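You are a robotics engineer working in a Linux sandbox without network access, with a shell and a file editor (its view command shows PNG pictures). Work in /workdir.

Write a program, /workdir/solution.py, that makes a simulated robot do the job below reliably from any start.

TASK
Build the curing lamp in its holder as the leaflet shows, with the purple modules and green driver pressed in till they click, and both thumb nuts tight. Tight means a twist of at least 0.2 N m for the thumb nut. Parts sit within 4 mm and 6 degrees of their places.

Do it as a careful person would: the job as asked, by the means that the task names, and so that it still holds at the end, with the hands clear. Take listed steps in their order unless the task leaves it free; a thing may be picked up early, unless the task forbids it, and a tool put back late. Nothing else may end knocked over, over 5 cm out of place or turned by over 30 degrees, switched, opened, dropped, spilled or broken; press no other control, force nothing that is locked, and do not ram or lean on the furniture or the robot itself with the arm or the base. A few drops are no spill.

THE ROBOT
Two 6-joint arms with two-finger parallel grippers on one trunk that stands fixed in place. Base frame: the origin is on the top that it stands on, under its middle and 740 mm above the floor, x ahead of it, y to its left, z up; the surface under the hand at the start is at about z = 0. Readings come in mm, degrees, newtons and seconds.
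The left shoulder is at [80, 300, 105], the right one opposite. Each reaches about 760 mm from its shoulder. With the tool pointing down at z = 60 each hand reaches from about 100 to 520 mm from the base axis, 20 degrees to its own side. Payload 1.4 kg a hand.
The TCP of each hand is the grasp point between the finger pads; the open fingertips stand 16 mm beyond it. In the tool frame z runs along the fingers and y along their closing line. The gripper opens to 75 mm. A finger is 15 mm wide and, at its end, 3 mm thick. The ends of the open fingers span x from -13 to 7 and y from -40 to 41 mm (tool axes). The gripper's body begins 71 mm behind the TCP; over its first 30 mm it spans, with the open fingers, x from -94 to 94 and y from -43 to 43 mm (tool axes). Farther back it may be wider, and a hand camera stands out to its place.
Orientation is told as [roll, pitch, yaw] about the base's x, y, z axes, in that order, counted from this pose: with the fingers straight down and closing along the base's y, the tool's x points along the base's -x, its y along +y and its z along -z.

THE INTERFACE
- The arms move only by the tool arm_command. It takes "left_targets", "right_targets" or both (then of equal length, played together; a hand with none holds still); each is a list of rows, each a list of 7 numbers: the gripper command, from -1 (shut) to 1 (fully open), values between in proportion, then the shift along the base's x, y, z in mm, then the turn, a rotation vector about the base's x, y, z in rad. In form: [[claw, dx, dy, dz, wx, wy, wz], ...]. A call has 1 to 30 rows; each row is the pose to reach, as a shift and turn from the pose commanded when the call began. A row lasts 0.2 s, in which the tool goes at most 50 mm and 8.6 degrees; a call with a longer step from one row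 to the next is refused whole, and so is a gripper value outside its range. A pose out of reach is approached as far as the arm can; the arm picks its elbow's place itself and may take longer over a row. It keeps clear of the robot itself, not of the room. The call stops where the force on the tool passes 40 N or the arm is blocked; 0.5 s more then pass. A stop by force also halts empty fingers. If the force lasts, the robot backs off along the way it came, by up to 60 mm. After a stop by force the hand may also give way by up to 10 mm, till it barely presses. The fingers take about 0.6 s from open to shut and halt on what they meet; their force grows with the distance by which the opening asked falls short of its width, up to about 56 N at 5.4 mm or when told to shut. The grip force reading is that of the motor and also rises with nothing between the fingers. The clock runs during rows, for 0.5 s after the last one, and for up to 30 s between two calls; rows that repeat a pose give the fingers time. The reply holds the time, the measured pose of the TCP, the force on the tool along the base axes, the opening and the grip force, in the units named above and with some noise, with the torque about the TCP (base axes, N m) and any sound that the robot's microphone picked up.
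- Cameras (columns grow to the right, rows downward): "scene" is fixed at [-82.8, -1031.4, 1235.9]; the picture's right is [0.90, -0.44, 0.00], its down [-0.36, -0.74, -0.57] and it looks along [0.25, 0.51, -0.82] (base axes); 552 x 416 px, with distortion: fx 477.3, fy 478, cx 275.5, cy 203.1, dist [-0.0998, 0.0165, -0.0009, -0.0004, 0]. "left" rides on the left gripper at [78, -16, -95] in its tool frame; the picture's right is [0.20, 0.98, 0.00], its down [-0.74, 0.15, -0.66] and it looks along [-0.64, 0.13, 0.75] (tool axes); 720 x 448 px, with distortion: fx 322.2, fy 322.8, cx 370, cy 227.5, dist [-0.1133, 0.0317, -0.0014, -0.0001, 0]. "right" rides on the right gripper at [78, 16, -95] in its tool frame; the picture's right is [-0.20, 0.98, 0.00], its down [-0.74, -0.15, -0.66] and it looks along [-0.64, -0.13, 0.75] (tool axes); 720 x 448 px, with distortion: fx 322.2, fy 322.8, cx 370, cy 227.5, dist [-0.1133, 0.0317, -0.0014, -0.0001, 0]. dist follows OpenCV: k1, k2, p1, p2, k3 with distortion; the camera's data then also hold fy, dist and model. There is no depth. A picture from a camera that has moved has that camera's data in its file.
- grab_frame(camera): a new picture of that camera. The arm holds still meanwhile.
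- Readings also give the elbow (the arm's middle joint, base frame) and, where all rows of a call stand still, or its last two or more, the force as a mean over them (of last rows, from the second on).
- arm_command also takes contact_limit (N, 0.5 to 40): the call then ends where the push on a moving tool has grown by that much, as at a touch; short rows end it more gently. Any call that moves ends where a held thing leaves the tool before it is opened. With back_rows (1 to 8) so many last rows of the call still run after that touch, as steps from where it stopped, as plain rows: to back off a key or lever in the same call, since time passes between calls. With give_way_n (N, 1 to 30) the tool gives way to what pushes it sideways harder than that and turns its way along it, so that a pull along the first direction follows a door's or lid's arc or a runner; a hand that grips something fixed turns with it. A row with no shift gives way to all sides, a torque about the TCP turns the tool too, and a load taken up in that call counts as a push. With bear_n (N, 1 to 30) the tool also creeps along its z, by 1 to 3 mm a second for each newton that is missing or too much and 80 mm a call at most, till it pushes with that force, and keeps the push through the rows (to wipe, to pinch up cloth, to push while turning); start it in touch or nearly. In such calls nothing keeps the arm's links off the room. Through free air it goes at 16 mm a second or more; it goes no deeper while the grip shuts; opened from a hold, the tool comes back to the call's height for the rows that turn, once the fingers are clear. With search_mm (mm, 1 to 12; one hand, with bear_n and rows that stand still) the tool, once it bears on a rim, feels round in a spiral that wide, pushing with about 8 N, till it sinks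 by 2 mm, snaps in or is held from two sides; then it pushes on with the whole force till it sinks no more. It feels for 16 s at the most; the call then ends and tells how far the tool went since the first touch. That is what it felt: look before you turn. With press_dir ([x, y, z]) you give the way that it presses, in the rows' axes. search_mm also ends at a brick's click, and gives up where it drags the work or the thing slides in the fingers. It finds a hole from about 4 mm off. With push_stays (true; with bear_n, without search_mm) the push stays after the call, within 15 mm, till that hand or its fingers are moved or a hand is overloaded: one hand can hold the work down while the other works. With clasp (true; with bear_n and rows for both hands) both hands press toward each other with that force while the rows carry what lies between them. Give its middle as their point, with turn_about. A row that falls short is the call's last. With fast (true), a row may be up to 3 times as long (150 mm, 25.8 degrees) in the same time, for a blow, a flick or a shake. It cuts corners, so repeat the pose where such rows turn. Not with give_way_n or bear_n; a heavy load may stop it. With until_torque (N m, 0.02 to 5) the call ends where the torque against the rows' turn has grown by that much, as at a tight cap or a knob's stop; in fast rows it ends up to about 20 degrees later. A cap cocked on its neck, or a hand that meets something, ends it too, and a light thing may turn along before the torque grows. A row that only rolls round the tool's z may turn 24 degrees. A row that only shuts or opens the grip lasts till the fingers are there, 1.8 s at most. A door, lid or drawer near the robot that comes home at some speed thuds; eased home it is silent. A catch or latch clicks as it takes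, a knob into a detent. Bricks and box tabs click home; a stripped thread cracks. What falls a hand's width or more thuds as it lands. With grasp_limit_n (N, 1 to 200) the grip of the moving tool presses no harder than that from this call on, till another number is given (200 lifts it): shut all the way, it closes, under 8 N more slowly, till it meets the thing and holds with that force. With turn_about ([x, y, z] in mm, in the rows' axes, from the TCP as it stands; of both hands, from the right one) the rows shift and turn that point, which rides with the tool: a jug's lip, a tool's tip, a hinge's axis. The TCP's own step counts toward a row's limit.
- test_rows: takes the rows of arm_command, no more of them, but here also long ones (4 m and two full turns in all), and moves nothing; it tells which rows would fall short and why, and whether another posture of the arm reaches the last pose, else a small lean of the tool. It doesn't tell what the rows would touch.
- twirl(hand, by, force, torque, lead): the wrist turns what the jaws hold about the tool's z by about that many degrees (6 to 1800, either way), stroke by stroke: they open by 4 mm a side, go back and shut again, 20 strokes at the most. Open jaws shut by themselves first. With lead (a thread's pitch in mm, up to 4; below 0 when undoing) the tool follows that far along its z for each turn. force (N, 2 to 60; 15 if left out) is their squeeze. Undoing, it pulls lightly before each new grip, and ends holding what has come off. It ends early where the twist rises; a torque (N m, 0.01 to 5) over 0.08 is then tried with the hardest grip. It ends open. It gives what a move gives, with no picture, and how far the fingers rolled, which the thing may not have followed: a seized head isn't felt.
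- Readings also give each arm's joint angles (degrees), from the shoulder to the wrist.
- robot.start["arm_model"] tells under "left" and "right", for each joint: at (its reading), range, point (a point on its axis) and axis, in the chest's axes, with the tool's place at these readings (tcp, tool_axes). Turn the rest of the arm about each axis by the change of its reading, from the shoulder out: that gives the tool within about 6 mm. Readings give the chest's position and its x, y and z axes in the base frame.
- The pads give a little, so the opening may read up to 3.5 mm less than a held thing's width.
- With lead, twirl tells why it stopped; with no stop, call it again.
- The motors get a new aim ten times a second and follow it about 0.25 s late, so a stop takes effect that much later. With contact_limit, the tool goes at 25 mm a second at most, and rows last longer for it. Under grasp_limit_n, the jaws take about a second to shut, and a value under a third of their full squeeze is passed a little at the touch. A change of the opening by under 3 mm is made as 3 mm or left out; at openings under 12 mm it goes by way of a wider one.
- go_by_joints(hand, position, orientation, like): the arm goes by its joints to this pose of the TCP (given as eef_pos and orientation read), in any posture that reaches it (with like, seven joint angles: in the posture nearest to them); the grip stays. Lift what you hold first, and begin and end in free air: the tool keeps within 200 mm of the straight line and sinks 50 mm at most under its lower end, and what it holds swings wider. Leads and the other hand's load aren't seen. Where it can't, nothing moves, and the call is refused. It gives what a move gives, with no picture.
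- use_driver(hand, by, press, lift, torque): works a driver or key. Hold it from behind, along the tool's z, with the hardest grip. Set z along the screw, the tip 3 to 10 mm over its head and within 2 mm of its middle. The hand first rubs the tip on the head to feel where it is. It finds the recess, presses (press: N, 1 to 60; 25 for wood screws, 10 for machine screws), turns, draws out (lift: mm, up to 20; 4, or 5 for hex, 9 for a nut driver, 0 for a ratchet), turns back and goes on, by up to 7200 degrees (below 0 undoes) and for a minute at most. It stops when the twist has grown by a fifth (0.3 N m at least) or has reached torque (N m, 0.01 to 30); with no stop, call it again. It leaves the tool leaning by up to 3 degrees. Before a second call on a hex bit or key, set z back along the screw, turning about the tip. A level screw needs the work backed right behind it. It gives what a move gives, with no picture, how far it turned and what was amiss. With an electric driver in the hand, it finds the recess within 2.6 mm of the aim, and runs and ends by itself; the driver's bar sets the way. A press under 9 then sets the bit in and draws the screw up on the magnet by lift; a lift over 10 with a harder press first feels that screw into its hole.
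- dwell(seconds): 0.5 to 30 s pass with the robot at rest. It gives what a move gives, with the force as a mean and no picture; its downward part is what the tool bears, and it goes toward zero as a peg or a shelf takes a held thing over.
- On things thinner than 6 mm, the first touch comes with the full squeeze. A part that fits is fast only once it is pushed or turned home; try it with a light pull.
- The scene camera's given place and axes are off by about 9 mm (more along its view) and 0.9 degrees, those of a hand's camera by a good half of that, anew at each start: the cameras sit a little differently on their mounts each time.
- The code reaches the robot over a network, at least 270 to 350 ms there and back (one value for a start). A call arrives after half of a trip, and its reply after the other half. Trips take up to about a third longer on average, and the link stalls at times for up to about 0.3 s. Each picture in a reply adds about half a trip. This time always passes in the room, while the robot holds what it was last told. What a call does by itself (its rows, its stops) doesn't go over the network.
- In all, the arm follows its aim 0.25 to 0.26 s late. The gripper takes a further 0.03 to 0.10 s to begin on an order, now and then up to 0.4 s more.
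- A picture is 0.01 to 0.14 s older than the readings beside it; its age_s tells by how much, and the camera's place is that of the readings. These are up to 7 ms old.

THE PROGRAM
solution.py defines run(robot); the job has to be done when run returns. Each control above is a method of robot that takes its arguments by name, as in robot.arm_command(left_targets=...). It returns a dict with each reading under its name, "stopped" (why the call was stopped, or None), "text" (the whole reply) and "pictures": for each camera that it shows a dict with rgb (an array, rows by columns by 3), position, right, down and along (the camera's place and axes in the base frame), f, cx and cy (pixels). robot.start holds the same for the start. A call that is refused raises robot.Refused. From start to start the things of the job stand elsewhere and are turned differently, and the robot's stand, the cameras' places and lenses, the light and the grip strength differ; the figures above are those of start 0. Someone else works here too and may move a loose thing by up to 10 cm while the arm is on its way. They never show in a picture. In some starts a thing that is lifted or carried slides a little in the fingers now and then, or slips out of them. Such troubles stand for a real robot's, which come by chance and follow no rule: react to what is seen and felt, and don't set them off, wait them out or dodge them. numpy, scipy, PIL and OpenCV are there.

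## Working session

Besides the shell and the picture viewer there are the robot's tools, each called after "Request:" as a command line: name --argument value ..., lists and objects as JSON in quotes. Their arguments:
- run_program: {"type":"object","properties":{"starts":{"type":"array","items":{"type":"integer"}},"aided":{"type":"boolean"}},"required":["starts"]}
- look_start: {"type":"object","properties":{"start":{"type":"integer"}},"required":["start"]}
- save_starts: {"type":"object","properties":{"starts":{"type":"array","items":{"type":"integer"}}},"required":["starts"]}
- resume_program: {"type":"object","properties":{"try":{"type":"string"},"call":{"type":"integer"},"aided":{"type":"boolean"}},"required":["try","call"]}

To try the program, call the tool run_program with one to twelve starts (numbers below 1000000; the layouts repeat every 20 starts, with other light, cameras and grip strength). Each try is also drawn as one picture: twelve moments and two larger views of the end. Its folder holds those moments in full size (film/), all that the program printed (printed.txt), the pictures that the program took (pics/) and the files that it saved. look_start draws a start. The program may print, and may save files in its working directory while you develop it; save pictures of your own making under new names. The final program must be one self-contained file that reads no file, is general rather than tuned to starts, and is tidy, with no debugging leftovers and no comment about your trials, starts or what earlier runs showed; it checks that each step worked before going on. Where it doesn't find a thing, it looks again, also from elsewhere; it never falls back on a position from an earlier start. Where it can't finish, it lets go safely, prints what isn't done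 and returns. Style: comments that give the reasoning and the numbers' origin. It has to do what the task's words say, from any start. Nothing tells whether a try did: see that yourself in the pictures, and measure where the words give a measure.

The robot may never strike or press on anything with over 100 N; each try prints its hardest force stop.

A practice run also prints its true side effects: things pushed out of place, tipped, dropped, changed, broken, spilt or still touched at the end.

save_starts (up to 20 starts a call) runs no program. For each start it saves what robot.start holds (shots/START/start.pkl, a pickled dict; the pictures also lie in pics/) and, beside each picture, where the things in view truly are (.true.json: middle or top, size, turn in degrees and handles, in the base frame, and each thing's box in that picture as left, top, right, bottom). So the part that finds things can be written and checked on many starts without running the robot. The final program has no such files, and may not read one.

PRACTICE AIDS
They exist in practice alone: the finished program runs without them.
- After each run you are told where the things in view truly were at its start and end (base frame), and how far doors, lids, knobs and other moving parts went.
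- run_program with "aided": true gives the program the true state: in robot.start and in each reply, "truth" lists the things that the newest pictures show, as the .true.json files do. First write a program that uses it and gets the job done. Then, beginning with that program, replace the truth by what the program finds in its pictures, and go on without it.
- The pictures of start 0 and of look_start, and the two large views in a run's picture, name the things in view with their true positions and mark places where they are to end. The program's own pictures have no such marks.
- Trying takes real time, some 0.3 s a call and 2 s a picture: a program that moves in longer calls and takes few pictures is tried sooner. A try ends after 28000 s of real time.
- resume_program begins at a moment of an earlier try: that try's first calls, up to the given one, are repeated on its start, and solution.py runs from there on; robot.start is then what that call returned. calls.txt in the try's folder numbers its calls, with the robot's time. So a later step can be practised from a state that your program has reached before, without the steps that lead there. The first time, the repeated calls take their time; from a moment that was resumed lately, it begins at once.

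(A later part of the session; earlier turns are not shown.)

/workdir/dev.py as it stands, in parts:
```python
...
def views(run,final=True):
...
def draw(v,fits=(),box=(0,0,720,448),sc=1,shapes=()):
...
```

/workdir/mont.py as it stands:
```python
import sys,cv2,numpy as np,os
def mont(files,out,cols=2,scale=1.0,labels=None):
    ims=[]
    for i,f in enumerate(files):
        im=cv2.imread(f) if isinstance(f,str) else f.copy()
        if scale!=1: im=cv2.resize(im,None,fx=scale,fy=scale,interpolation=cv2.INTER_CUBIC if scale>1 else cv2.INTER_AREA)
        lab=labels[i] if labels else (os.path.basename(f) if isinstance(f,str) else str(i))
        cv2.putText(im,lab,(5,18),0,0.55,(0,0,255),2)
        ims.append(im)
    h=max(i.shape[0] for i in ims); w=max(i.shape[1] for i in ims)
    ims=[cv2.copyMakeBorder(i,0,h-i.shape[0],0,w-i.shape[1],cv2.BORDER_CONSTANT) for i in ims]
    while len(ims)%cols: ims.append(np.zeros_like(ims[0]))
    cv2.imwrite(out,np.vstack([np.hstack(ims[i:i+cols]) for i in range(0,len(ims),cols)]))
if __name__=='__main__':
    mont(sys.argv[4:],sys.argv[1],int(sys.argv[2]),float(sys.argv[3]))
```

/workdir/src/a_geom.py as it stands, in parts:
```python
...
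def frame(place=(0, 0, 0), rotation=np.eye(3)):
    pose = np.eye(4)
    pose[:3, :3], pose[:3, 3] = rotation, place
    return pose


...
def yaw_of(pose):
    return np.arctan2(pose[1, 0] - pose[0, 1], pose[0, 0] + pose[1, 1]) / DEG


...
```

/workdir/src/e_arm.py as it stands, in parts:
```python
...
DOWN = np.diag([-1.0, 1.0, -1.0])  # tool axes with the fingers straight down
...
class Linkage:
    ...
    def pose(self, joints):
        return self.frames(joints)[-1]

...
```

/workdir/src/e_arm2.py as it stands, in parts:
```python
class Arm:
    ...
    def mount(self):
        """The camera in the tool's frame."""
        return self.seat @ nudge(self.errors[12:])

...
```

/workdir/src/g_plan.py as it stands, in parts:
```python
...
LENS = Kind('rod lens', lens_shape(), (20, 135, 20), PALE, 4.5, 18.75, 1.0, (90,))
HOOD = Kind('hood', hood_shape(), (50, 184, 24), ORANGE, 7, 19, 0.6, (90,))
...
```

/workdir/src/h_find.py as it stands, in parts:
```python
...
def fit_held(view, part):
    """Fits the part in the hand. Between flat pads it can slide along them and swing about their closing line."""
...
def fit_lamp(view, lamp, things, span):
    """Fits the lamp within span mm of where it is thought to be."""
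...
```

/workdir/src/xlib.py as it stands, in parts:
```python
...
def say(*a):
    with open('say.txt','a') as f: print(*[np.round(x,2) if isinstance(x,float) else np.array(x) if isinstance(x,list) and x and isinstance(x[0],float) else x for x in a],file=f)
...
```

```bash
cd /workdir; grep -c . runs/024*/say.txt | tr '\n' ' '; for s in 40 41 42 43 44 46 47 48 52 53 57 58; do echo "--- $s"; awk '/^==/{k=$2" "$3} /LOST|NOT THERE|AGAIN|SEARCH|OFFSET|SURVEY|REPLAN|NO WAY|^!!/{print k": "$0}' runs/024_start$s/say.txt | cut -c1-150 | awk '{k=$1$2$3; if(k==p){n++} else {if(n)print "   x"n" more"; n=0; print}; p=k}' | head -14; done
```

```text
runs/024_start40/say.txt:309 runs/024_start41/say.txt:252 runs/024_start42/say.txt:285 runs/024_start43/say.txt:246 runs/024_start44/say.txt:327 runs/024_start46/say.txt:286 runs/024_start47/say.txt:282 runs/024_start48/say.txt:284 runs/024_start52/say.txt:311 runs/024_start53/say.txt:289 runs/024_start57/say.txt:279 runs/024_start58/say.txt:378 --- 40
reflector right: OFFSET [ 0.7 -2.3 -1.8] [-0.1  0.1  0.2  0.1  0.3  0.2] [-1.9 -4.9 -0.9]
   x1 more
housing right: SURVEY rod lens call 209 t 524.3 cpu 210
rod lens: OFFSET [-0.9 -0.5  2.5] [ 0.  -0.4  0.1  0.   0.4 -0.3] [-1.2  0.3  0.9]
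   x1 more
hood right: SEARCH [ 0.3  1.7 18.9]
   x2 more
hood right: AGAIN call 265 t 686.8 cpu 224
hood right: SEARCH [ 0.4  2.1 18.8]
   x2 more
hood right: AGAIN call 282 t 741.6 cpu 225
hood right: SEARCH [ 1.3  2.4 19.9]
   x2 more
hood right: AGAIN call 301 t 800.4 cpu 227
--- 41
reflector right: OFFSET [0.2 1.1 9.5] [ 0.1 -0.8 -1.   1.1  0.3  0.3] [0.6 0.9 5.4]
   x3 more
reflector right: !! 120 stops so far: 1, the hardest at 40 N|stopped in row 2 (right hand): the force on the tool passed its limit at 40 N (the readin
reflector right: NOT THERE ('TRUE', [231.0, 29.0, 18.0], -60.0, 0, 4.0)
reflector right: !! 121 stops so far: 1, the hardest at 40 N
   x1 more
reflector right: NOT THERE ('TRUE', [234.0, 28.0, 18.0], -60.0, 0, 4.0)
reflector right: !! 124 stops so far: 1, the hardest at 40 N
   x4 more
reflector right: OFFSET [ 1.3  1.8 -1.9] [-0.2  0.   0.3 -0.9 -0.4 -0. ] [ 0.6 -0.8  1.5]
reflector right: !! 131 stops so far: 1, the hardest at 40 N
reflector right: OFFSET [-0.4 -2.  -1.9] [ 0.   0.1  0.3  0.1  0.2 -0. ] [-1.7 -3.5  0. ]
reflector right: !! 132 stops so far: 1, the hardest at 40 N
   x25 more
--- 42
light module: OFFSET [ 1.  -0.6  2.5] [ 0.   0.1 -0.7  0.3 -0.   0.2] [-0.7 -0.7  0.1]
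   x1 more
reflector left: SEARCH [-3.2 -0.4  0.3]
reflector left: OFFSET [1.7 1.8 1.3] [ 0.3 -0.6  0.6 -0.4 -0.2  0. ] [-0.9 -1.   1.3]
housing left: OFFSET [-1.8 -1.3 -1.3] [-0.2 -0.3  0.7 -0.5  0.2  0. ] [ 0.5 -0.9  1.3]
   x2 more
housing left: SEARCH [-2.5 -0.3 54.6]
hood right: SEARCH [ 1.1 -0.  13.6]
   x1 more
thumb nut: OFFSET [ 0.9 -0.1 -2.5] [-0.2  0.2  0.2 -0.3 -0.2 -0.2] [1.6 1.3 1.2]
--- 43
reflector right: NOT THERE ('TRUE', [288.0, 58.0, 18.0], -71.0, 0, 4.0)
reflector right: OFFSET [ 2.  -0.8  2.3] [-0.3 -0.  -0.5  0.5 -0.2 -0.3] [-0.7 -2.7  1.3]
   x2 more
housing right: SEARCH [-0.4 -2.6 63.3]
   x2 more
housing right: AGAIN call 208 t 557.5 cpu 229
housing right: SEARCH [ 0.3 -2.3 65.4]
   x2 more
housing right: AGAIN call 222 t 605.5 cpu 229
housing right: SEARCH [ 0.4 -2.  65.3]
   x2 more
housing right: AGAIN call 236 t 653.4 cpu 230
housing right: SEARCH [-0.4 -2.4 63.4]
   x2 more
--- 44
housing left: OFFSET [-2.4  1.1 -0.4] [-0.1  0.3 -0.3  0.8  0.1  0. ] [-2.5  1.9 -2.9]
housing left: SEARCH [-1.3 -1.2 49.9]
hood right: OFFSET [-0.6 -1.  -2.6] [-0.1  0.1  0.5 -0.1 -0.2 -0.2] [1.7 1.  1.2]
   x1 more
hood right: SEARCH [ 3.8  4.8 18.1]
   x2 more
thumb nut: OFFSET [-0.6  2.1 -1.6] [-0.  -0.5  0.9 -0.7 -0.4 -0.2] [-0.1 -0.7  0.9]
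thumb nut: NOT THERE ('TRUE', [238.0, -297.0, 12.0], -91.0, 0, 4.0)
thumb nut: SURVEY thumb nut call 373 t 880.6 cpu 278
thumb nut: OFFSET [ 1.6 -2.6 -0.4] [-0.3 -0.2  0.3  0.1  0.1 -0. ] [0.8 1.6 1.1]
--- 46
light module: SURVEY driver call 85 t 223.3 cpu 158
reflector right: OFFSET [1.  1.3 1.9] [-0.1 -0.  -0.4  0.1 -0.  -0.4] [ 0.3 -0.8  2.1]
   x3 more
housing right: OFFSET [-2.  -0.7 -2.6] [ 0.1 -0.2  0.9 -0.4 -0.2  0.1] [-0.7 -2.  -1.4]
   x2 more
housing right: SEARCH [ 0.1 -0.6 51.9]
rod lens: OFFSET [ 2.2 -0.1  3. ] [ 0.4  0.3 -1.2  1.   0.3 -0.1] [-1.1 -1.4  0.6]
   x1 more
thumb nut: !! 313 stopped in row 13 (right hand): the held thing left the tool; the commanded pose is now the measured one
--- 47
reflector right: OFFSET [1.8 0.5 2.6] [-0.2 -0.2 -0.2  0.1 -0.  -0.4] [ 0.6 -0.6  1.4]
   x1 more
housing right: OFFSET [ 2.3  1.2 -0.1] [-0.1  0.1 -0.1 -0.5  0.1 -0.2] [1.4 1.8 1.8]
   x1 more
housing right: SURVEY rod lens call 193 t 472.0 cpu 140
hood right: OFFSET [ 1.1 -2.   1.8] [ 0.   0.2 -0.7  0.1  0.1  0.7] [-1.   1.5  0.5]
   x1 more
thumb nut: OFFSET [-0.7 -2.6  2.6] [-0.2  0.3 -1.1  0.6  0.1 -0.3] [-0.7 -0.4  1.2]
   x1 more
thumb nut: SEARCH [-0.6 -2.1  0.4]
--- 48
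light module: OFFSET [-1.8 -1.6 -2.1] [ 0.1 -0.   0.6 -0.2  0.  -0. ] [-0.3 -3.1 -0.2]
   x1 more
light module: SURVEY driver call 90 t 239.3 cpu 168
rod lens: OFFSET [-1.6  0.3 -2.1] [-0.1  0.3  0.1  0.1  0.1  0.1] [-0.5 -1.   0.8]
   x1 more
thumb nut: OFFSET [-1.3 -0.5 -3.1] [-0.2  0.6 -0.3  0.1 -0.1 -0.4] [-0.7 -1.8  1.1]
thumb nut: SEARCH [-2.2 -1.2  0.5]
thumb nut: OFFSET [2.5 0.3 2.6] [ 0.3  0.2 -0.9  0.8  0.   0.1] [0.1 0.2 1.4]
--- 52
light module: OFFSET [-1.3  0.  -2.6] [-0.1  0.   0.5 -0.3  0.   0. ] [-2.2  3.5 -0.9]
   x2 more
reflector left: NOT THERE ('TRUE', [294.0, 243.0, 18.0], -114.0, 0, 4.0)
   x1 more
reflector left: OFFSET [-0.6 -0.9 -6.1] [-0.2  0.8 -0.  -0.1 -0.1 -0.1] [ 0.9 -3.1  2.1]
   x1 more
reflector left: SURVEY reflector call 151 t 409.9 cpu 203
reflector left: NOT THERE ('TRUE', [294.0, 243.0, 18.0], -114.0, 0, 4.0)
   x1 more
reflector left: SURVEY reflector call 159 t 444.9 cpu 228
reflector left: NOT THERE ('TRUE', [294.0, 243.0, 18.0], -114.0, 0, 4.0)
   x1 more
housing left: SEARCH [-2.7 -0.8 58. ]
hood right: SEARCH [ 1.  -1.6 12.8]
--- 53
light module: OFFSET [1.  0.6 3. ] [-0.1 -0.1 -0.5  0.3  0.1  0.1] [-0.4 -0.7  1.8]
   x3 more
light module: SURVEY driver call 98 t 253.9 cpu 169
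driver right: OFFSET [ 1.5 -0.5  2.3] [-0.  -0.2 -0.3  0.3 -0.4  0.2] [-0.9  0.3  2.3]
reflector right: OFFSET [-1.6  0.7 -2.1] [ 0.4 -0.4  0.8 -0.6  0.   0.3] [ 1.4 -1.4  1. ]
   x3 more
housing right: OFFSET [-0.1 -1.5 -2.9] [-0.  -0.2  1.  -0.6  0.1 -0.2] [ 1.  -0.7  1.1]
   x1 more
housing right: SEARCH [-0.6 -1.9 62. ]
   x1 more
housing right: SURVEY rod lens call 215 t 547.1 cpu 221
hood right: SEARCH [-0.8 -2.4 14.8]
--- 57
light module: OFFSET [1.2 0.4 2.4] [-0.1 -0.4  0.1 -0.2  0.1 -0.2] [ 1.1 -0.5  1.8]
   x1 more
reflector right: OFFSET [ 2.4 -0.7  2.4] [-0.3  0.  -0.6  0.5  0.  -0. ] [ 0.8 -0.8  1.7]
   x2 more
housing right: SURVEY rod lens call 197 t 485.1 cpu 209
rod lens: OFFSET [-1.5  0.4 -2. ] [-0.1 -0.   0.5 -0.2 -0.  -0.1] [-0.6  0.5 -0.2]
   x1 more
thumb nut: OFFSET [ 0.1  1.9 -2. ] [ 0.4  0.3  0.2 -0.3  0.1  0. ] [ 0.9 -0.8  0.9]
--- 58
light module: SURVEY light module call 73 t 199.7 cpu 173
rod lens: OFFSET [-1.4 -1.4  5.1] [ 0.3 -0.7  0.1  0.3  0.6 -0.1] [2.4 1.9 4. ]
   x5 more
hood right: OFFSET [ 1.6  2.  12.9] [ 0.  -1.5 -1.1  1.4 -0.6 -0.4] [ 2.5 -0.1 12.5]
   x3 more
hood right: !! 260 stops so far: 1, the hardest at 45 N|stopped in row 2 (right hand): the force on the tool passed its limit at 45 N (the readings ar
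   x2 more
hood right: LOST 0.0 [312.9  58.9 162.4] ('TRUE', [375.0, -283.0, 16.0], -77.0, 0, 4.0)
hood right: !! 264 stops so far: 1, the hardest at 45 N
   x2 more
hood right: OFFSET [ 4.  -3.  -8.1] [ 0.2  1.1  0.6 -2.   1.4  0.5] [ 0.4 -0.6  1.2]
hood right: !! 268 stops so far: 1, the hardest at 45 N
   x6 more
hood right: OFFSET [ 1.  -1.6  2.4] [-0.2 -0.5  0.3 -0.1  0.2  0.2] [0.5 0.3 1.4]
```

```bash
cd /workdir && f(){ grep -v "^!! [0-9]* stops so far: [0-9]*, the hardest at [0-9]* N$" runs/024_start$1/say.txt; }; f 40 | awk '/^== housing/{p=1} p' | cut -c1-130 | grep -v "^sink\|^in hand\|^lamp" | head -32; echo; f 40 | awk '/^== hood/{p=1} p' | cut -c1-130 | head -42
```

```text
== housing right lean 6 cost 9.1 [341.8  40.9   6.2] known 4 call 183 t 463.8 cpu 200
refit 20 0.9 296 0.74 [-0.5  0.9 -0.1  0.4  0.1  0.2] 6.1
refit 3 0.82 183 0.38 [-0.3 -0.5 -0.3  0.5  0.  -0. ] 5.7
at grasp [ 1.  -0.7 -0.1  0.1 -0.2 -0.2]
grip 49.7 56.5
aligned [ 2.1  1.5 86.7]
aligned [-1.6 -0.3 69.8]
aligned [-1.4  0.1 71. ]
aligned [-1.3  0.2 70.7]
seated 0.93 162 [-0.4  0.  -0.4 -0.3  0.5  0.2] ('TRUE', [309.0, -275.0, 74.0], -90.0, 0, 46.0)
SURVEY rod lens call 209 t 524.3 cpu 210
== rod lens right lean 6 cost 12.3 [ 317.4 -675.    12.5] known 4 call 211 t 531.2 cpu 214
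refit 20 0.88 142 0.75 [ 0.5 -1.5  1.3  0.3 -0.  -0. ] 13.7
refit 3 0.93 150 0.73 [-1.4 -1.5  0.1  0.1 -0.   0.2] 13.8
OFFSET [-0.9 -0.5  2.5] [ 0.  -0.4  0.1  0.   0.4 -0.3] [-1.2  0.3  0.9]
OFFSET [ 0.5  0.2 -3.4] [ 0.   0.1  0.5 -0.6  0.   0.3] [ 0.5 -1.7  0.4]
at grasp [0.6 0.5 3.4 0.  0.1 0.3]
grip 19.0 56.2
aligned [-0.4 -0.8 41. ]
aligned [-1.  -0.6 21.5]
aligned [-0.7  0.3 22.5]
hook in 1 [-0.3 -3.4 19.9]
hook at wall [-0.2  0.3 19.6] [-0.4 -1.9 -0.8]
hook level [ 0.3  2.1 14.7] [ 1.5 -0.7  0. ]
seated 0.88 121 [-0.9  0.2  0.2 -0.  -0.   0.4] ('TRUE', [309.0, -274.0, 92.0], -179.0, 90, 82.0)
== hood right lean 12 cost 12.2 [ 387.9 -672.5    5.7] known 3 call 236 t 593.4 cpu 219
refit 20 0.89 281 0.75 [-0.1 -0.1  0.8  0.6  0.3 -0.1] 6.5
refit 3 0.69 188 0.0 [-1.8 -4.9 -0.2  0.5  1.   0.5] 6.3
at grasp [-0.4 -1.6 -1.   0.1  0.2 -0. ]
grip 49.4 55.4
aligned [-0.4  9.2 40.3]
aligned [-0.6  0.7 22.5]

== hood right lean 12 cost 12.2 [ 387.9 -672.5    5.7] known 3 call 236 t 593.4 cpu 219
refit 20 0.89 281 0.75 [-0.1 -0.1  0.8  0.6  0.3 -0.1] 6.5
refit 3 0.69 188 0.0 [-1.8 -4.9 -0.2  0.5  1.   0.5] 6.3
at grasp [-0.4 -1.6 -1.   0.1  0.2 -0. ]
grip 49.4 55.4
in hand 0.68 178 [-10.9   0.    2.3   0.1  -0.6   0.7] tip 9.6
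lamp 0.57 91 [ 0.1  0.4 -0.   0.   0.   0. ]
aligned [-0.4  9.2 40.3]
in hand 0.68 177 [ 0.4 -0.   0.  -0.1 -0.1 -0. ] tip 9.7
lamp 0.51 75 [0.2 0.1 0.2 0.  0.  0.1]
aligned [-0.6  0.7 22.5]
in hand 0.67 174 [ 0.6 -0.  -0.1 -0.1 -0.1 -0. ] tip 9.7
lamp 0.5 73 [ 0.2 -0.2 -0.2 -0.   0.   0. ]
aligned [-0.6 -0.6 23.6]
in hand 0.68 173 [ 0.3  0.  -0.1 -0.   0.   0. ] tip 9.7
lamp 0.53 76 [ 0.4 -0.3 -0.2  0.   0.  -0. ]
aligned [-0.8 -0.5 23.8]
sink 17.3 [-0.3  0.2 19.3] [ 2.6 -1.4  5.9]
sink 13.3 [-0.4  0.8 18.6] [ 0.6 -0.9  6.1]
SEARCH [ 0.3  1.7 18.9]
sink 12.9 [ 0.1  1.3 18.8] [ 1.1 -0.5  6.1]
SEARCH [ 0.9  1.3 18.7]
sink 12.7 [-0.   1.1 18.2] [2.6 0.3 6.1]
SEARCH [ 0.   1.2 18.4]
sink 12.4 [ 0.2  1.4 18.1] [ 2.2 -0.6  5.9]
AGAIN call 265 t 686.8 cpu 224
in hand 0.68 177 [-0.4 -0.   0.  -0.  -0.5 -0. ] tip 9.6
lamp 0.55 99 [ 0.3  0.8 -0.3 -0.   0.   0. ]
aligned [-0.9  1.1 41.3]
in hand 0.67 173 [ 0.  -0.   0.1 -0.1  0.  -0. ] tip 9.7
lamp 0.51 73 [ 0.2 -0.1  0.   0.   0.  -0. ]
aligned [-1.3 -0.9 23. ]
in hand 0.68 176 [-0.4  0.1 -0.1 -0.   0.1  0.1] tip 9.6
lamp 0.52 76 [-0. -0.  0.  0. -0.  0.]
aligned [-0.4 -0.7 22.7]
sink 16.7 [-0.8  1.2 19.2] [ 2.1 -0.7  4.7]
sink 13.2 [-1.   1.7 18.8] [ 0.5 -0.5  6. ]
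SEARCH [ 0.4  2.1 18.8]
sink 12.8 [ 0.6  2.6 18.7] [1.1 0.7 6. ]
SEARCH [ 0.6  1.3 19. ]
sink 13.0 [ 0.8  1.7 18.8] [2.1 0.  6.1]
SEARCH [ 0.3  2.6 18.7]
```

```bash
cd /workdir && cat > pf.py <<'E'
# pf.py run calls|tags kind cols box scale: pictures with the held part's and the lamp's believed outlines
from dev import *
run,tags=sys.argv[1:3];cols=int(sys.argv[3]) if len(sys.argv)>3 else 2
A=views(run);V=[v for v in A if str(v.call) in tags.split(',')] or [v for v in A if v.kind.name.endswith(tags)][:6]
box=eval(sys.argv[4]) if len(sys.argv)>4 else (0,0,720,330);sc=float(sys.argv[5]) if len(sys.argv)>5 else 1
ims=[]
for v in V:
    F=[]
    if v.part is not None:
        F.append(fit_held(v,v.part));v.held=[(v.part.shape,v.arm.mount()@F[0].pose)]
    if v.tag in('over','close','after'): F.append(fit_lamp(v,v.lamp,[],7 if v.tag=='over' else 3))
    ims.append(draw(v,F,box,sc))
mont(ims,'v/a.png',cols,labels=[f'{v.call} {v.tag}' for v in V])
E
python pf.py 024_start40 hood
```

```text
(no output)
```

View /workdir/v/a.png

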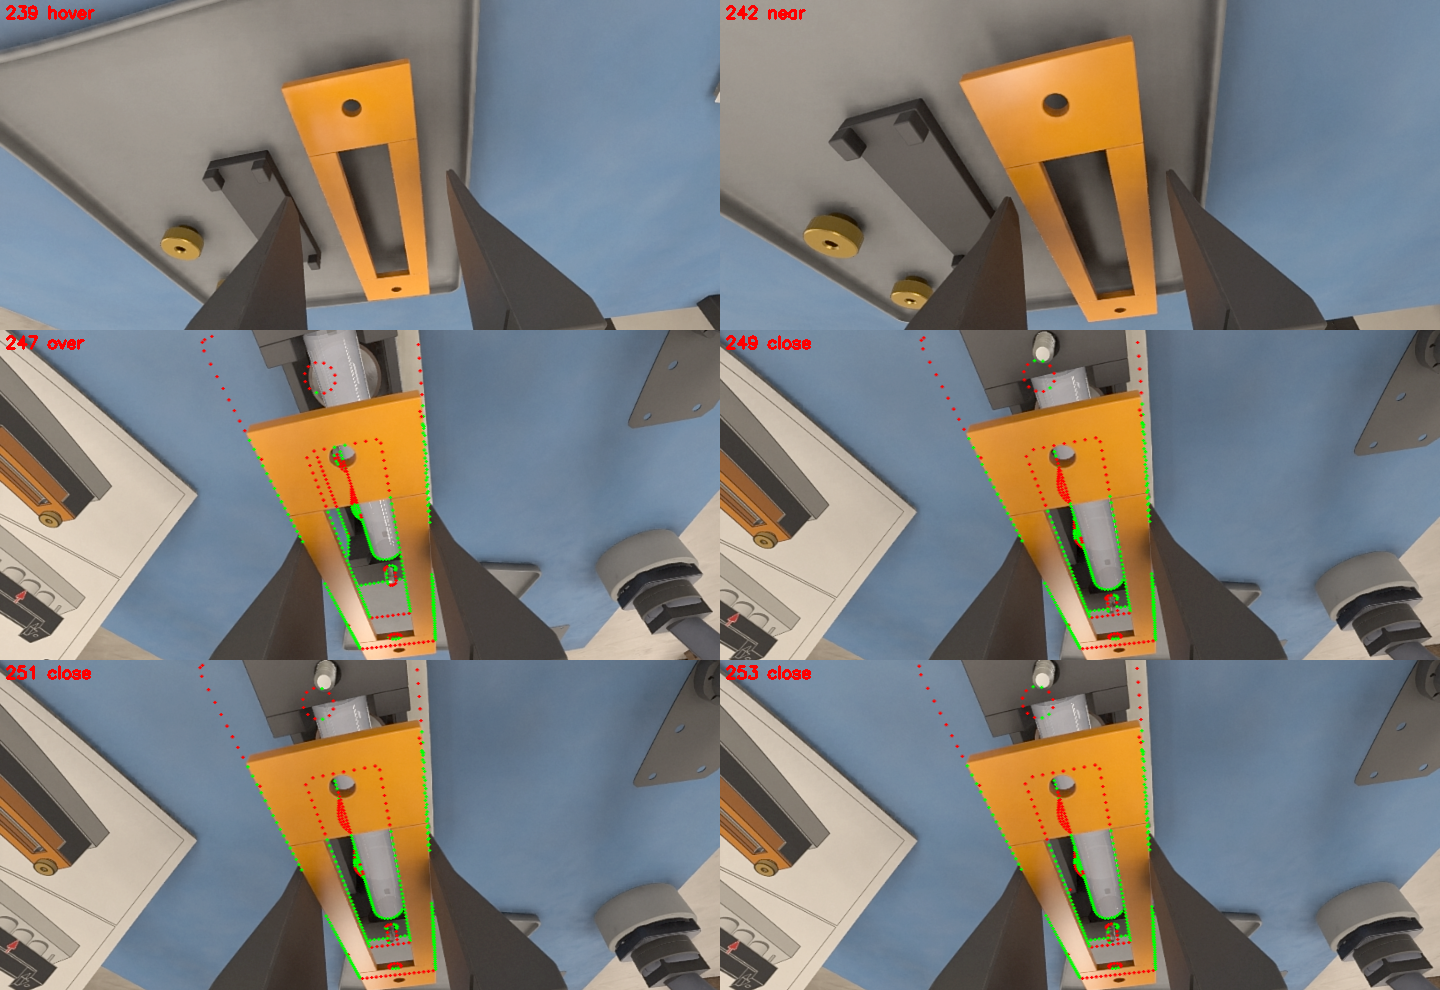

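```bash
cd /workdir && cat > st.sh <<'E'
#!/bin/sh
grep -v "^!! [0-9]* stops so far: [0-9]*, the hardest at [0-9]* N$" runs/$1/say.txt | awk -v pat="$2" '$0~pat{p=1} p' | cut -c1-${4:-130} | head -${3:-40}
E
chmod +x st.sh; ./st.sh 024_start43 "^== housing" 24; echo; ./st.sh 024_start58 "^== rod" 75 | grep -v "^lamp\|^sink"; python pf.py 024_start43 housing
```

```text
== housing right lean 12 cost 11.8 [362.4  85.5   5.4] known 4 call 182 t 475.3 cpu 221
refit 20 0.81 263 0.74 [-0.3 -0.3  0.7  0.6 -0.2 -0.1] 6.0
refit 3 0.8 208 0.68 [-0.3  0.5  0.2  0.6 -0.3  0.1] 6.2
at grasp [ 1.  -0.7  0.3  0.   0.   0. ]
grip 49.5 55.6
in hand 0.88 207 [ 0.3  0.1 -0.2  0.3 -0.7  0.1] tip 14.9
lamp 0.79 97 [-0.2  1.  -0.5 -0.   0.  -0.3]
aligned [ 1.6  1.2 87.7]
in hand 0.9 211 [ 0. -0.  0. -0.  0.  0.] tip 14.9
lamp 0.73 124 [ 0.   0.2  0.  -0.   0.  -0. ]
aligned [-0.8 -0.4 68.8]
in hand 0.89 210 [-0. -0.  0. -0. -0.  0.] tip 14.9
lamp 0.72 123 [-0.   0.3  0.2 -0.   0.  -0. ]
aligned [-1.1 -1.2 69.1]
in hand 0.89 209 [ 0.  0. -0. -0.  0.  0.] tip 14.9
lamp 0.71 120 [ 0.2 -0.4 -0.2  0.   0.  -0. ]
aligned [-1.5  0.  69.4]
sink 58.5 [-0.5 -1.4 65.6] [1.9 2.3 7.1]
SEARCH [-0.4 -2.6 63.3]
sink 52.1 [-0.3 -2.7 62.1] [1.7 2.3 9. ]
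SEARCH [-1.4 -1.7 60.1]
sink 48.9 [-0.9 -1.7 59.6] [-1.1  3.   7.5]
SEARCH [-0.3 -1.8 59.4]
sink 48.2 [-0.2 -1.8 59. ] [1.  2.6 8.8]

== rod lens right lean 12 cost 14.9 [ 316.1 -269.9   11.7] known 4 call 219 t 595.7 cpu 256
refit 20 0.8 130 0.71 [ 0.3  0.4  3.6 -0.4  0.  -0.5] 15.3
refit 3 0.9 146 0.83 [ 1.  -0.9 -1.2 -0.4  0.   0.1] 14.1
at grasp [ 0.  -0.1 -0.1 -0.1  0.2 -0.1]
grip 18.9 54.6
in hand 0.76 80 [-8.   0.2  3.2  0.   1.1 -0.2] tip 7.1
aligned [ 1.7  8.7 43.5]
OFFSET [-1.4 -1.4  5.1] [ 0.3 -0.7  0.1  0.3  0.6 -0.1] [2.4 1.9 4. ]
OFFSET [-0.5 -1.2  4. ] [-0.1 -0.4 -0.3  0.5 -0.1 -0. ] [1.4 0.9 4.8]
in hand 0.89 96 [ 6.1 -0.  -3.8  0.1  3.7  0.4] tip 5.5
aligned [  1.4 -10.8  28.1]
OFFSET [ 1.9  1.8 -9.3] [-0.1  1.1  0.4 -0.8 -0.2  0.1] [ 0.1 -1.8 -1.1]
OFFSET [ 0.2  0.9 -4.1] [-0.   0.6 -0.  -0.1 -0.2  0.1] [ 1.1  0.1 -0.1]
in hand 0.9 98 [-0.3  0.  -0.4 -0.   1.8  0. ] tip 5.2
aligned [-1.6  1.  17.9]
OFFSET [-1.3 -0.7  2.8] [ 0.  -0.3 -0.1  0.4 -0.2 -0. ] [-1.8 -4.  -2.8]
OFFSET [1.2 0.8 3.2] [ 0.  -0.3 -0.2 -0.1  0.2 -0. ] [ 1.1 -0.1  1.2]
in hand 0.77 84 [-0.1  0.1  0.1  0.  -0.6 -0.1] tip 5.2
aligned [ 1.7  0.9 24.7]
hook in -1 [-1.4  4.3 17.5]
hook at wall [-0.4 -0.7 16.1] [2.4 4.4 0.4]
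hook level [-0.4 -3.9 10.9] [-2.5 -2.6 -4.4]
seated 0.78 103 [-0.6 -1.2 -0.1 -0.1 -0.  -0. ] ('TRUE', [310.0, 73.0, 92.0], -179.0, 90, 82.0)
== hood right lean 12 cost 12.9 [ 385.8 -258.1    6.8] known 3 call 250 t 672.4 cpu 262
refit 20 0.92 293 0.84 [ 0.8  0.1 -0.8  0.   0.4 -0.1] 6.1
OFFSET [ 1.6  2.  12.9] [ 0.  -1.5 -1.1  1.4 -0.6 -0.4] [ 2.5 -0.1 12.5]
OFFSET [ 1.4  2.2 12.1] [-0.2 -1.5 -0.9  1.1 -1.1 -0.6] [ 1.3 -0.3 18.7]
refit 3 0.56 159 0.16 [13.5  3.2 -1.9 -0.   0.6  0.8] 4.1
OFFSET [10.8  7.1 15.6] [ 0.2 -1.4 -1.8  0.2 -1.6  0.3] [-0.2 -0.5 27.2]
OFFSET [10.2  6.5 13.2] [ 0.2 -1.3 -1.5 -0.1 -1.4  0.2] [-0.7  0.5 36.2]
at grasp [  1.5  11.3 -13.8  -3.    1.1   0.5]
!! 260 stops so far: 1, the hardest at 45 N|stopped in row 2 (right hand): the force on the tool passed its limit at 45 N (the rea
grip 46.2 0.2
LOST 0.0 [312.9  58.9 162.4] ('TRUE', [375.0, -283.0, 16.0], -77.0, 0, 4.0)
== hood right lean 12 cost 12.9 [ 372.4 -264.1    4.1] known 3 call 263 t 710.7 cpu 266
refit 20 0.9 284 0.78 [ 4.6 21.7  1.5  0.1 -1.1  1.9] 5.7
OFFSET [ 4.  -3.  -8.1] [ 0.2  1.1  0.6 -2.   1.4  0.5] [ 0.4 -0.6  1.2]
refit 3 0.86 240 0.76 [-0.5 -0.4  0.2  0.1  0.4  0.2] 5.9
at grasp [-1.8 -0.4  0.2  0.   0.3  0.1]
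grip 49.4 55.0
in hand 0.91 220 [-0.9  0.   0.1  0.4 -0.2  0.1] tip 7.7
aligned [ 1.1 -2.2 45.4]
in hand 0.89 216 [-0.1 -0.   0.1  0.  -0.  -0. ] tip 7.8
aligned [ 0.9 -2.7 21.5]
OFFSET [ 1.  -1.6  2.4] [-0.2 -0.5  0.3 -0.1  0.2  0.2] [0.5 0.3 1.4]
in hand 0.9 217 [ 0.  0. -0.  0. -0. -0.] tip 7.8
aligned [ 0.2 -0.2 21.6]
SEARCH [ 1.4  4.  20.8]
SEARCH [ 1.3  4.1 20.4]
SEARCH [ 2.   3.8 20.4]
AGAIN call 289 t 797.0 cpu 270
in hand 0.9 217 [ 0.1 -0.  -0.   0.1 -0.2  0. ] tip 7.8
aligned [ 0.3 -0.4 34. ]
in hand 0.89 216 [-0.   0.   0.  -0.1 -0.   0. ] tip 7.8
aligned [-0.2  0.2 21.8]
SEARCH [ 2.1  4.9 20.5]
SEARCH [ 2.4  4.1 20.2]
```

View /workdir/v/a.png

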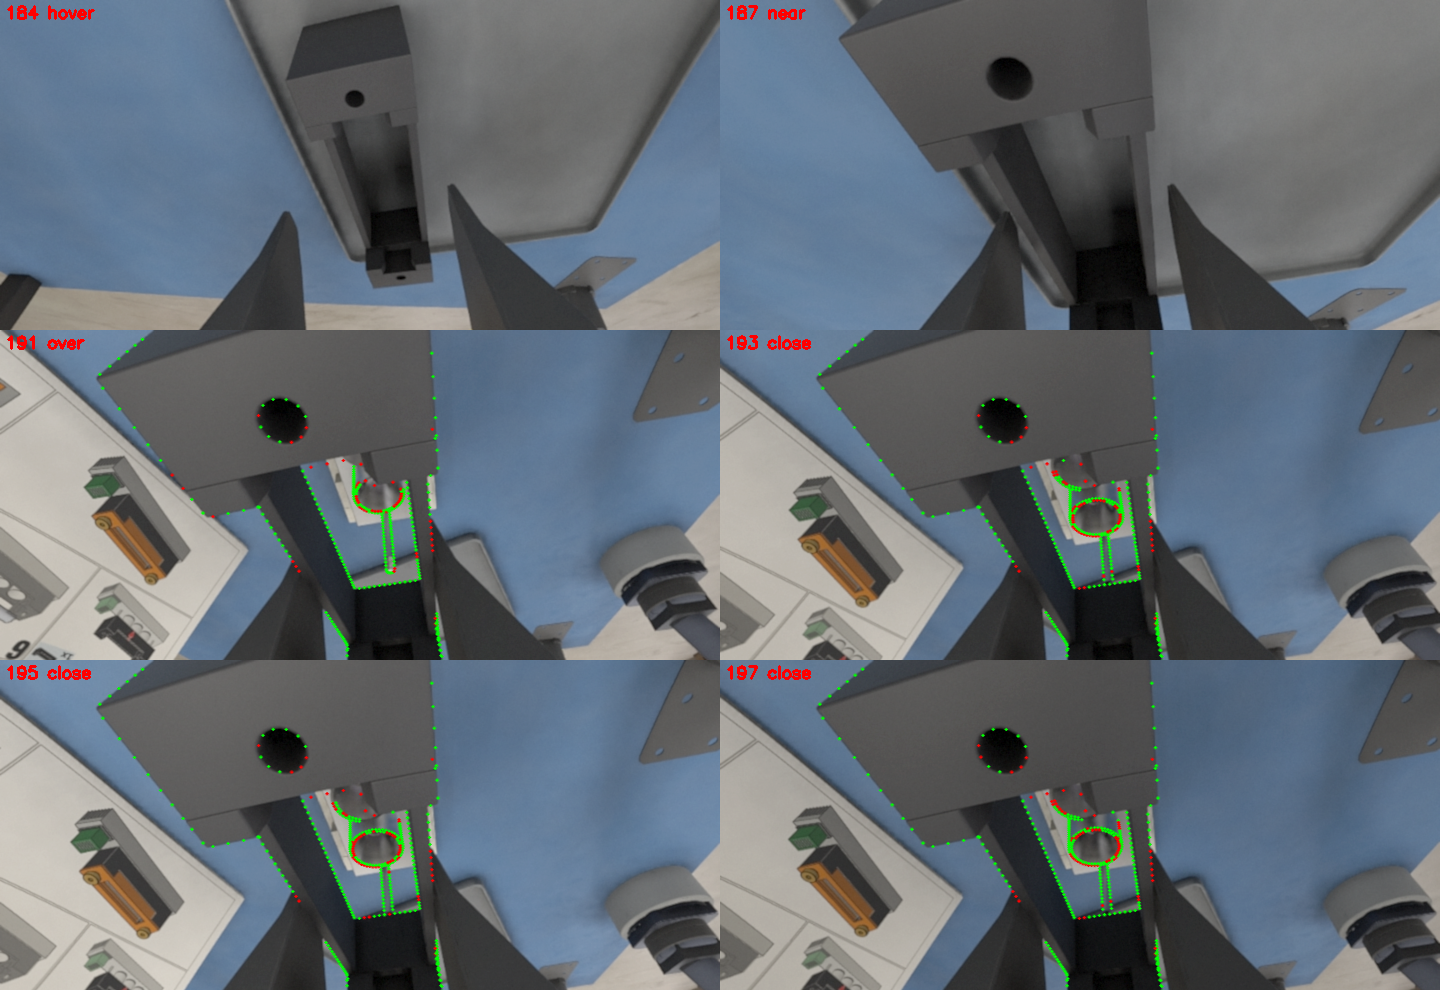

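```bash
cd /workdir && python pf.py 024_start58 $(python -c "
from dev import *
V=views('024_start58');a=[v.call for v in V if v.kind is LENS and v.tag in('over','close')][:2]+[v.call for v in V if v.kind is HOOD and v.tag=='near'][:1]+[v.call for v in V if v.kind is HOOD and v.tag in('over','close')][:3];print(','.join(map(str,a)))"); ./st.sh 024_start41 "^== reflector" 200 | grep -v "^lamp\|^sink\|^in hand\|^aligned\|^at grasp" | head -50
```

```text
== reflector right lean 0 cost 9.0 [228.2  30.4   6.3] known 7 call 111 t 278.2 cpu 174
refit 20 0.79 115 0.62 [ 0.1  0.4  0.1  0.2 -0.3 -0. ] 6.4
OFFSET [0.2 1.1 9.5] [ 0.1 -0.8 -1.   1.1  0.3  0.3] [0.6 0.9 5.4]
OFFSET [-0.1  1.   9. ] [ 0.1 -1.  -0.6  0.7  0.1 -0.1] [ 0.5  1.  10.4]
refit 3 0.88 127 0.71 [ 0.2  0.7 -1.2  0.3 -0.4 -0. ] 5.2
OFFSET [ 1.3  0.3 12.6] [ 0.2 -1.2 -1.1  1.4  0.8  0.1] [-1.7  0.4 15.1]
OFFSET [ 0.9  0.4 12.3] [ 0.2 -1.2 -1.1  1.4  0.6  0. ] [-1.7  0.2 18.9]
!! 120 stops so far: 1, the hardest at 40 N|stopped in row 2 (right hand): the force on the tool passed its limit at 40 N (the rea
grip 35.6 0.0
NOT THERE ('TRUE', [231.0, 29.0, 18.0], -60.0, 0, 4.0)
== reflector right lean 0 cost 9.7 [236.7  85.    5.2] known 6 call 121 t 311.9 cpu 187
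refit 20 0.14 20 0.0 [ 18.5 -18.3  -0.1  -0.   -0.   -0. ] 5.2
NOT THERE ('TRUE', [234.0, 28.0, 18.0], -60.0, 0, 4.0)
== reflector right lean 0 cost 8.6 [227.4  28.6   6.7] known 6 call 124 t 326.8 cpu 195
refit 20 0.79 115 0.68 [-0.4  1.  -0.3  0.4 -0.3 -0. ] 6.4
refit 3 0.88 128 0.8 [ 0.1  1.2 -0.4  0.4 -0.3 -0. ] 6.0
OFFSET [ 1.3  1.8 -1.9] [-0.2  0.   0.3 -0.9 -0.4 -0. ] [ 0.6 -0.8  1.5]
OFFSET [-0.4 -2.  -1.9] [ 0.   0.1  0.3  0.1  0.2 -0. ] [-1.7 -3.5  0. ]
grip 32.2 28.6
seated 0.93 135 [-0.4  0.8  0.1 -0.  -0.  -0. ] ('TRUE', [310.0, -314.0, 65.0], -45.0, 0, 51.0)
== reflector right lean 0 cost 10.6 [308.  -37.3   4.7] known 5 call 147 t 389.4 cpu 205
refit 20 0.74 108 0.57 [-2.3 -0.5  0.5 -0.1 -0.1  0. ] 5.3
refit 3 0.74 107 0.63 [-0.   0.2 -0.2 -0.3 -0.  -0. ] 5.1
grip 31.2 24.0
seated 0.9 125 [-0.3  0.3  0.2  0.2  0.1  0. ] ('TRUE', [309.0, -274.0, 65.0], -150.0, 0, 51.0)
SURVEY reflector call 169 t 442.5 cpu 214
== reflector right lean 18 cost 15.1 [307.7 170.    4.9] known 6 call 194 t 572.8 cpu 306
refit 20 0.18 27 0.1 [ -1.8 -11.8   1.9   0.1  -0.1   0. ] 6.8
NOT THERE ('TRUE', [288.0, 15.0, 21.0], -102.0, 90, -2.0)
SURVEY reflector call 198 t 595.1 cpu 314
== reflector right lean 0 cost 9.5 [ 309.1 -112.9    5.6] known 6 call 214 t 684.0 cpu 373
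refit 20 0.37 53 0.04 [-12.5  -5.5  -1.4  -0.2   0.   -0. ] 4.2
NOT THERE ('TRUE', [288.0, 15.0, 21.0], -102.0, 90, -2.0)
SURVEY reflector call 218 t 704.3 cpu 381
== reflector right lean 0 cost 9.6 [ 309.8 -113.8    4.8] known 6 call 233 t 790.9 cpu 441
refit 20 0.35 49 0.0 [-11.9  -4.   -1.5  -0.1  -0.1   0. ] 3.3
NOT THERE ('TRUE', [288.0, 15.0, 21.0], -102.0, 90, -2.0)
SURVEY reflector call 237 t 811.7 cpu 448
```

View /workdir/v/a.png

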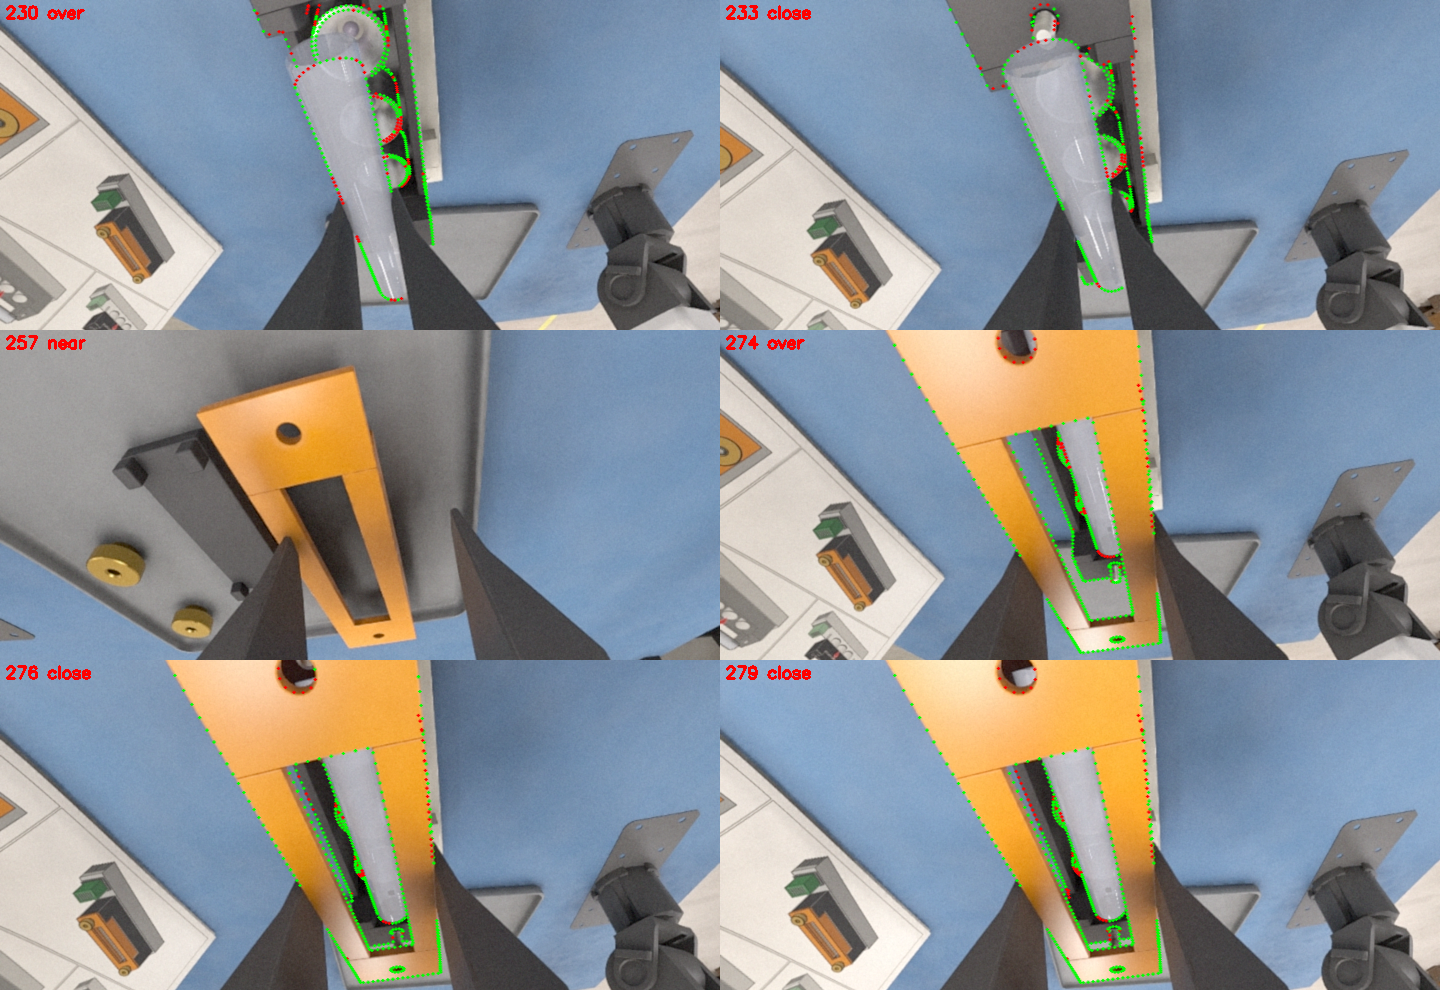

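```bash
cd /workdir && python - <<'E'
from dev import *
V=[v for v in views('024_start41') if 108<=v.call<=124]
for v in V: print(v.call,v.tag,[k['centre'] for k in v.truth if k['name'] in('reflector','lamp housing')],[(n[:3],p[:2,3].round()) for n,p in v.d['loose'] if n in('reflector','housing')],v.arm.pose(v.joints)[:3,3],yaw_of(v.arm.pose(v.joints)@frame(0*Z,DOWN)))
mont([draw(v,(),(0,0,720,448),.7) for v in V[1:4]],'v/a.png',3,labels=[f'{v.call} {v.tag}' for v in V[1:4]])
E
./st.sh 024_start52 "^== reflector" 200 | grep  "^==\|refit\|NOT\|SURV\|grip" | head -30;./st.sh 024_start43 "^== reflector" 200 | grep  "^==\|refit\|NOT\|SURV\|grip" | head -8; ./st.sh 024_start44 "^== thumb" 200 | grep  "^==\|refit\|NOT\|SURV\|grip" | head -20; ./st.sh 024_start46 "^!! 313" 12
```

```text
111 after [[235.0, 30.0, 18.0], [279.0, 24.0, 18.0], [314.0, -37.0, 18.0], [343.0, 61.0, 32.0]] [('ref', array([228.,  30.])), ('ref', array([308., -37.])), ('ref', array([237.,  85.])), ('hou', array([334.,  57.]))] [ 301.47 -401.25  129.45] -90.4128868374886
113 hover [[235.0, 30.0, 18.0], [279.0, 24.0, 18.0], [314.0, -37.0, 18.0], [343.0, 61.0, 32.0]] [('ref', array([228.,  30.])), ('ref', array([308., -37.])), ('ref', array([237.,  85.])), ('hou', array([334.,  57.]))] [226.63  23.13  89.09] 74.33634448844275
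117 near [[235.0, 30.0, 18.0], [279.0, 24.0, 18.0], [314.0, -37.0, 18.0], [343.0, 61.0, 32.0]] [('ref', array([228.,  31.])), ('ref', array([308., -37.])), ('ref', array([237.,  85.])), ('hou', array([336.,  62.]))] [227.68  31.6   49.39] 75.23415272887493
123 hover [[234.0, 28.0, 18.0], [288.0, 15.0, 21.0], [317.0, -38.0, 18.0], [346.0, 60.0, 32.0]] [('ref', array([308., -37.])), ('ref', array([237.,  85.])), ('hou', array([336.,  62.]))] [244.55  86.75  86.57] 179.85189911018813
== reflector left lean 12 cost 13.0 [291.7 249.8   5.8] known 7 call 120 t 317.4 cpu 177
refit 20 0.53 77 0.41 [ 3.4 -0.1 -0.9  0.1 -0.2 -0. ] 4.9
NOT THERE ('TRUE', [294.0, 243.0, 18.0], -114.0, 0, 4.0)
== reflector left lean 12 cost 13.4 [318.9 315.3   6. ] known 7 call 124 t 330.6 cpu 185
refit 20 0.32 47 0.24 [ 7.1  2.7 -0.8  0.   0.1  0. ] 5.2
NOT THERE ('TRUE', [323.0, 307.0, 18.0], -114.0, 0, 4.0)
== reflector left lean 12 cost 14.5 [266.7 185.8   4.8] known 6 call 127 t 345.1 cpu 194
refit 20 0.92 134 0.76 [ 1.6 -0.6  0.1 -0.1 -0.1  0. ] 4.9
refit 3 0.84 123 0.67 [-0.5  0.4 -0.1 -0.2 -0.1  0. ] 4.9
grip 32.0 12.8
SURVEY reflector call 151 t 409.9 cpu 203
== reflector left lean 12 cost 11.5 [291.  248.3   4.6] known 6 call 153 t 413.8 cpu 212
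refit 20 0.49 72 0.32 [ 5.4 -0.2  0.1 -0.1 -0.1  0. ] 4.7
NOT THERE ('TRUE', [294.0, 243.0, 18.0], -114.0, 0, 4.0)
== reflector left lean 12 cost 11.8 [319.  315.8   5.6] known 6 call 156 t 431.3 cpu 219
refit 20 0.36 52 0.32 [ 6.5  2.  -0.3  0.1  0.1  0. ] 5.4
NOT THERE ('TRUE', [323.0, 307.0, 18.0], -114.0, 0, 4.0)
SURVEY reflector call 159 t 444.9 cpu 228
== reflector left lean 12 cost 11.6 [292.5 248.8   4.2] known 6 call 163 t 468.9 cpu 247
refit 20 0.51 75 0.38 [ 4.1  0.7  0.3 -0.1 -0.2 -0. ] 4.5
NOT THERE ('TRUE', [294.0, 243.0, 18.0], -114.0, 0, 4.0)
== reflector left lean 12 cost 11.8 [319.  315.3   5.7] known 6 call 166 t 486.1 cpu 253
refit 20 0.34 50 0.29 [ 6.9  2.1 -1.   0.1  0.1  0. ] 4.7
NOT THERE ('TRUE', [323.0, 307.0, 18.0], -114.0, 0, 4.0)
== reflector left lean 0 cost 11.6 [292.9 250.3   4.9] known 6 call 169 t 499.5 cpu 263
refit 20 0.72 104 0.49 [-0.3  0.4  0.4  0.1  0.  -0. ] 5.3
refit 3 0.83 121 0.74 [ 0.  -0.2 -0.2  0.  -0.1 -0. ] 5.1
grip 31.7 30.5
== reflector left lean 6 cost 11.1 [319.  315.5   4.7] known 6 call 186 t 549.0 cpu 270
refit 20 0.75 110 0.47 [-0.4  0.5  1.2  0.2  0.3 -0. ] 5.9
== reflector right lean 6 cost 9.3 [290.9  59.4   4.4] known 7 call 113 t 289.4 cpu 182
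refit 20 0.52 76 0.28 [ 6.4  1.2 -4.2  0.2  0.1  0. ] 0.1
NOT THERE ('TRUE', [288.0, 58.0, 18.0], -71.0, 0, 4.0)
== reflector right lean 0 cost 9.7 [271.  127.3   6.6] known 6 call 116 t 300.1 cpu 191
refit 20 0.67 98 0.55 [-0.9  0.2 -0.2 -0.2 -0.1  0. ] 6.4
refit 3 0.84 122 0.76 [ 3.  -0.7  0.3 -0.2 -0.2  0. ] 6.7
grip 32.4 25.4
== reflector right lean 6 cost 9.4 [293.2  60.4   5.5] known 6 call 140 t 373.0 cpu 201
== thumb nut right lean 6 cost 10.6 [ 256.4 -442.1    3.2] known 2 call 287 t 697.9 cpu 272
refit 20 0.92 55 0.76 [ 2.  -0.3  0.8  0.  -0.1  0. ] 4.0
refit 3 0.73 44 0.5 [-1.3  1.   1.5  0.  -0.2  0. ] 5.5
grip 24.8 58.1
== thumb nut right lean 24 cost 17.7 [ 253.6 -372.3    4.9] known 1 call 369 t 868.9 cpu 277
refit 20 0.18 11 0.0 [ 14.  -22.4  -0.5   0.   -0.   -0. ] 4.4
NOT THERE ('TRUE', [238.0, -297.0, 12.0], -91.0, 0, 4.0)
SURVEY thumb nut call 373 t 880.6 cpu 278
== thumb nut right lean 24 cost 17.9 [ 252.6 -302.     3.1] known 1 call 379 t 890.4 cpu 280
refit 20 0.85 51 0.62 [-0.1  0.1  1.4 -0.1 -0.1  0. ] 4.4
refit 3 0.8 47 0.58 [-1.6  1.2  1.  -0.1 -0.1  0. ] 5.4
grip 24.5 57.7
!! 313 stopped in row 13 (right hand): the held thing left the tool; the commanded pose is now the measured one
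turned 0.0 [ 0.1 -0.4 -0.1] 0.0
!! 317 stopped in row 13 (right hand): the held thing left the tool; the commanded pose is now the measured one
turned -0.02 [-0.3 -0.1  0.5] 0.0
!! 321 stopped in row 8 (right hand): the held thing left the tool; the commanded pose is now the measured one
turned 0.07 [-1.2  0.   0.2] 0.0
turned 0.42 [ 3.8 -2.4  2.6] 25.0
tight 0.42 0.48 [-1.1  0.1  0.7] -110.4
== thumb nut right lean 6 cost 9.4 [ 222.1 -621.9    4.5] known 1 call 332 t 830.7 cpu 230
refit 20 0.83 50 0.71 [-0.7  0.1  1.4 -0.  -0.  -0. ] 5.9
refit 3 0.82 49 0.69 [-0.1  0.8  0.3  0.   0.   0. ] 6.2
at grasp [-0.1 -1.1 -0.8  0.  -0.1  0.3]
```

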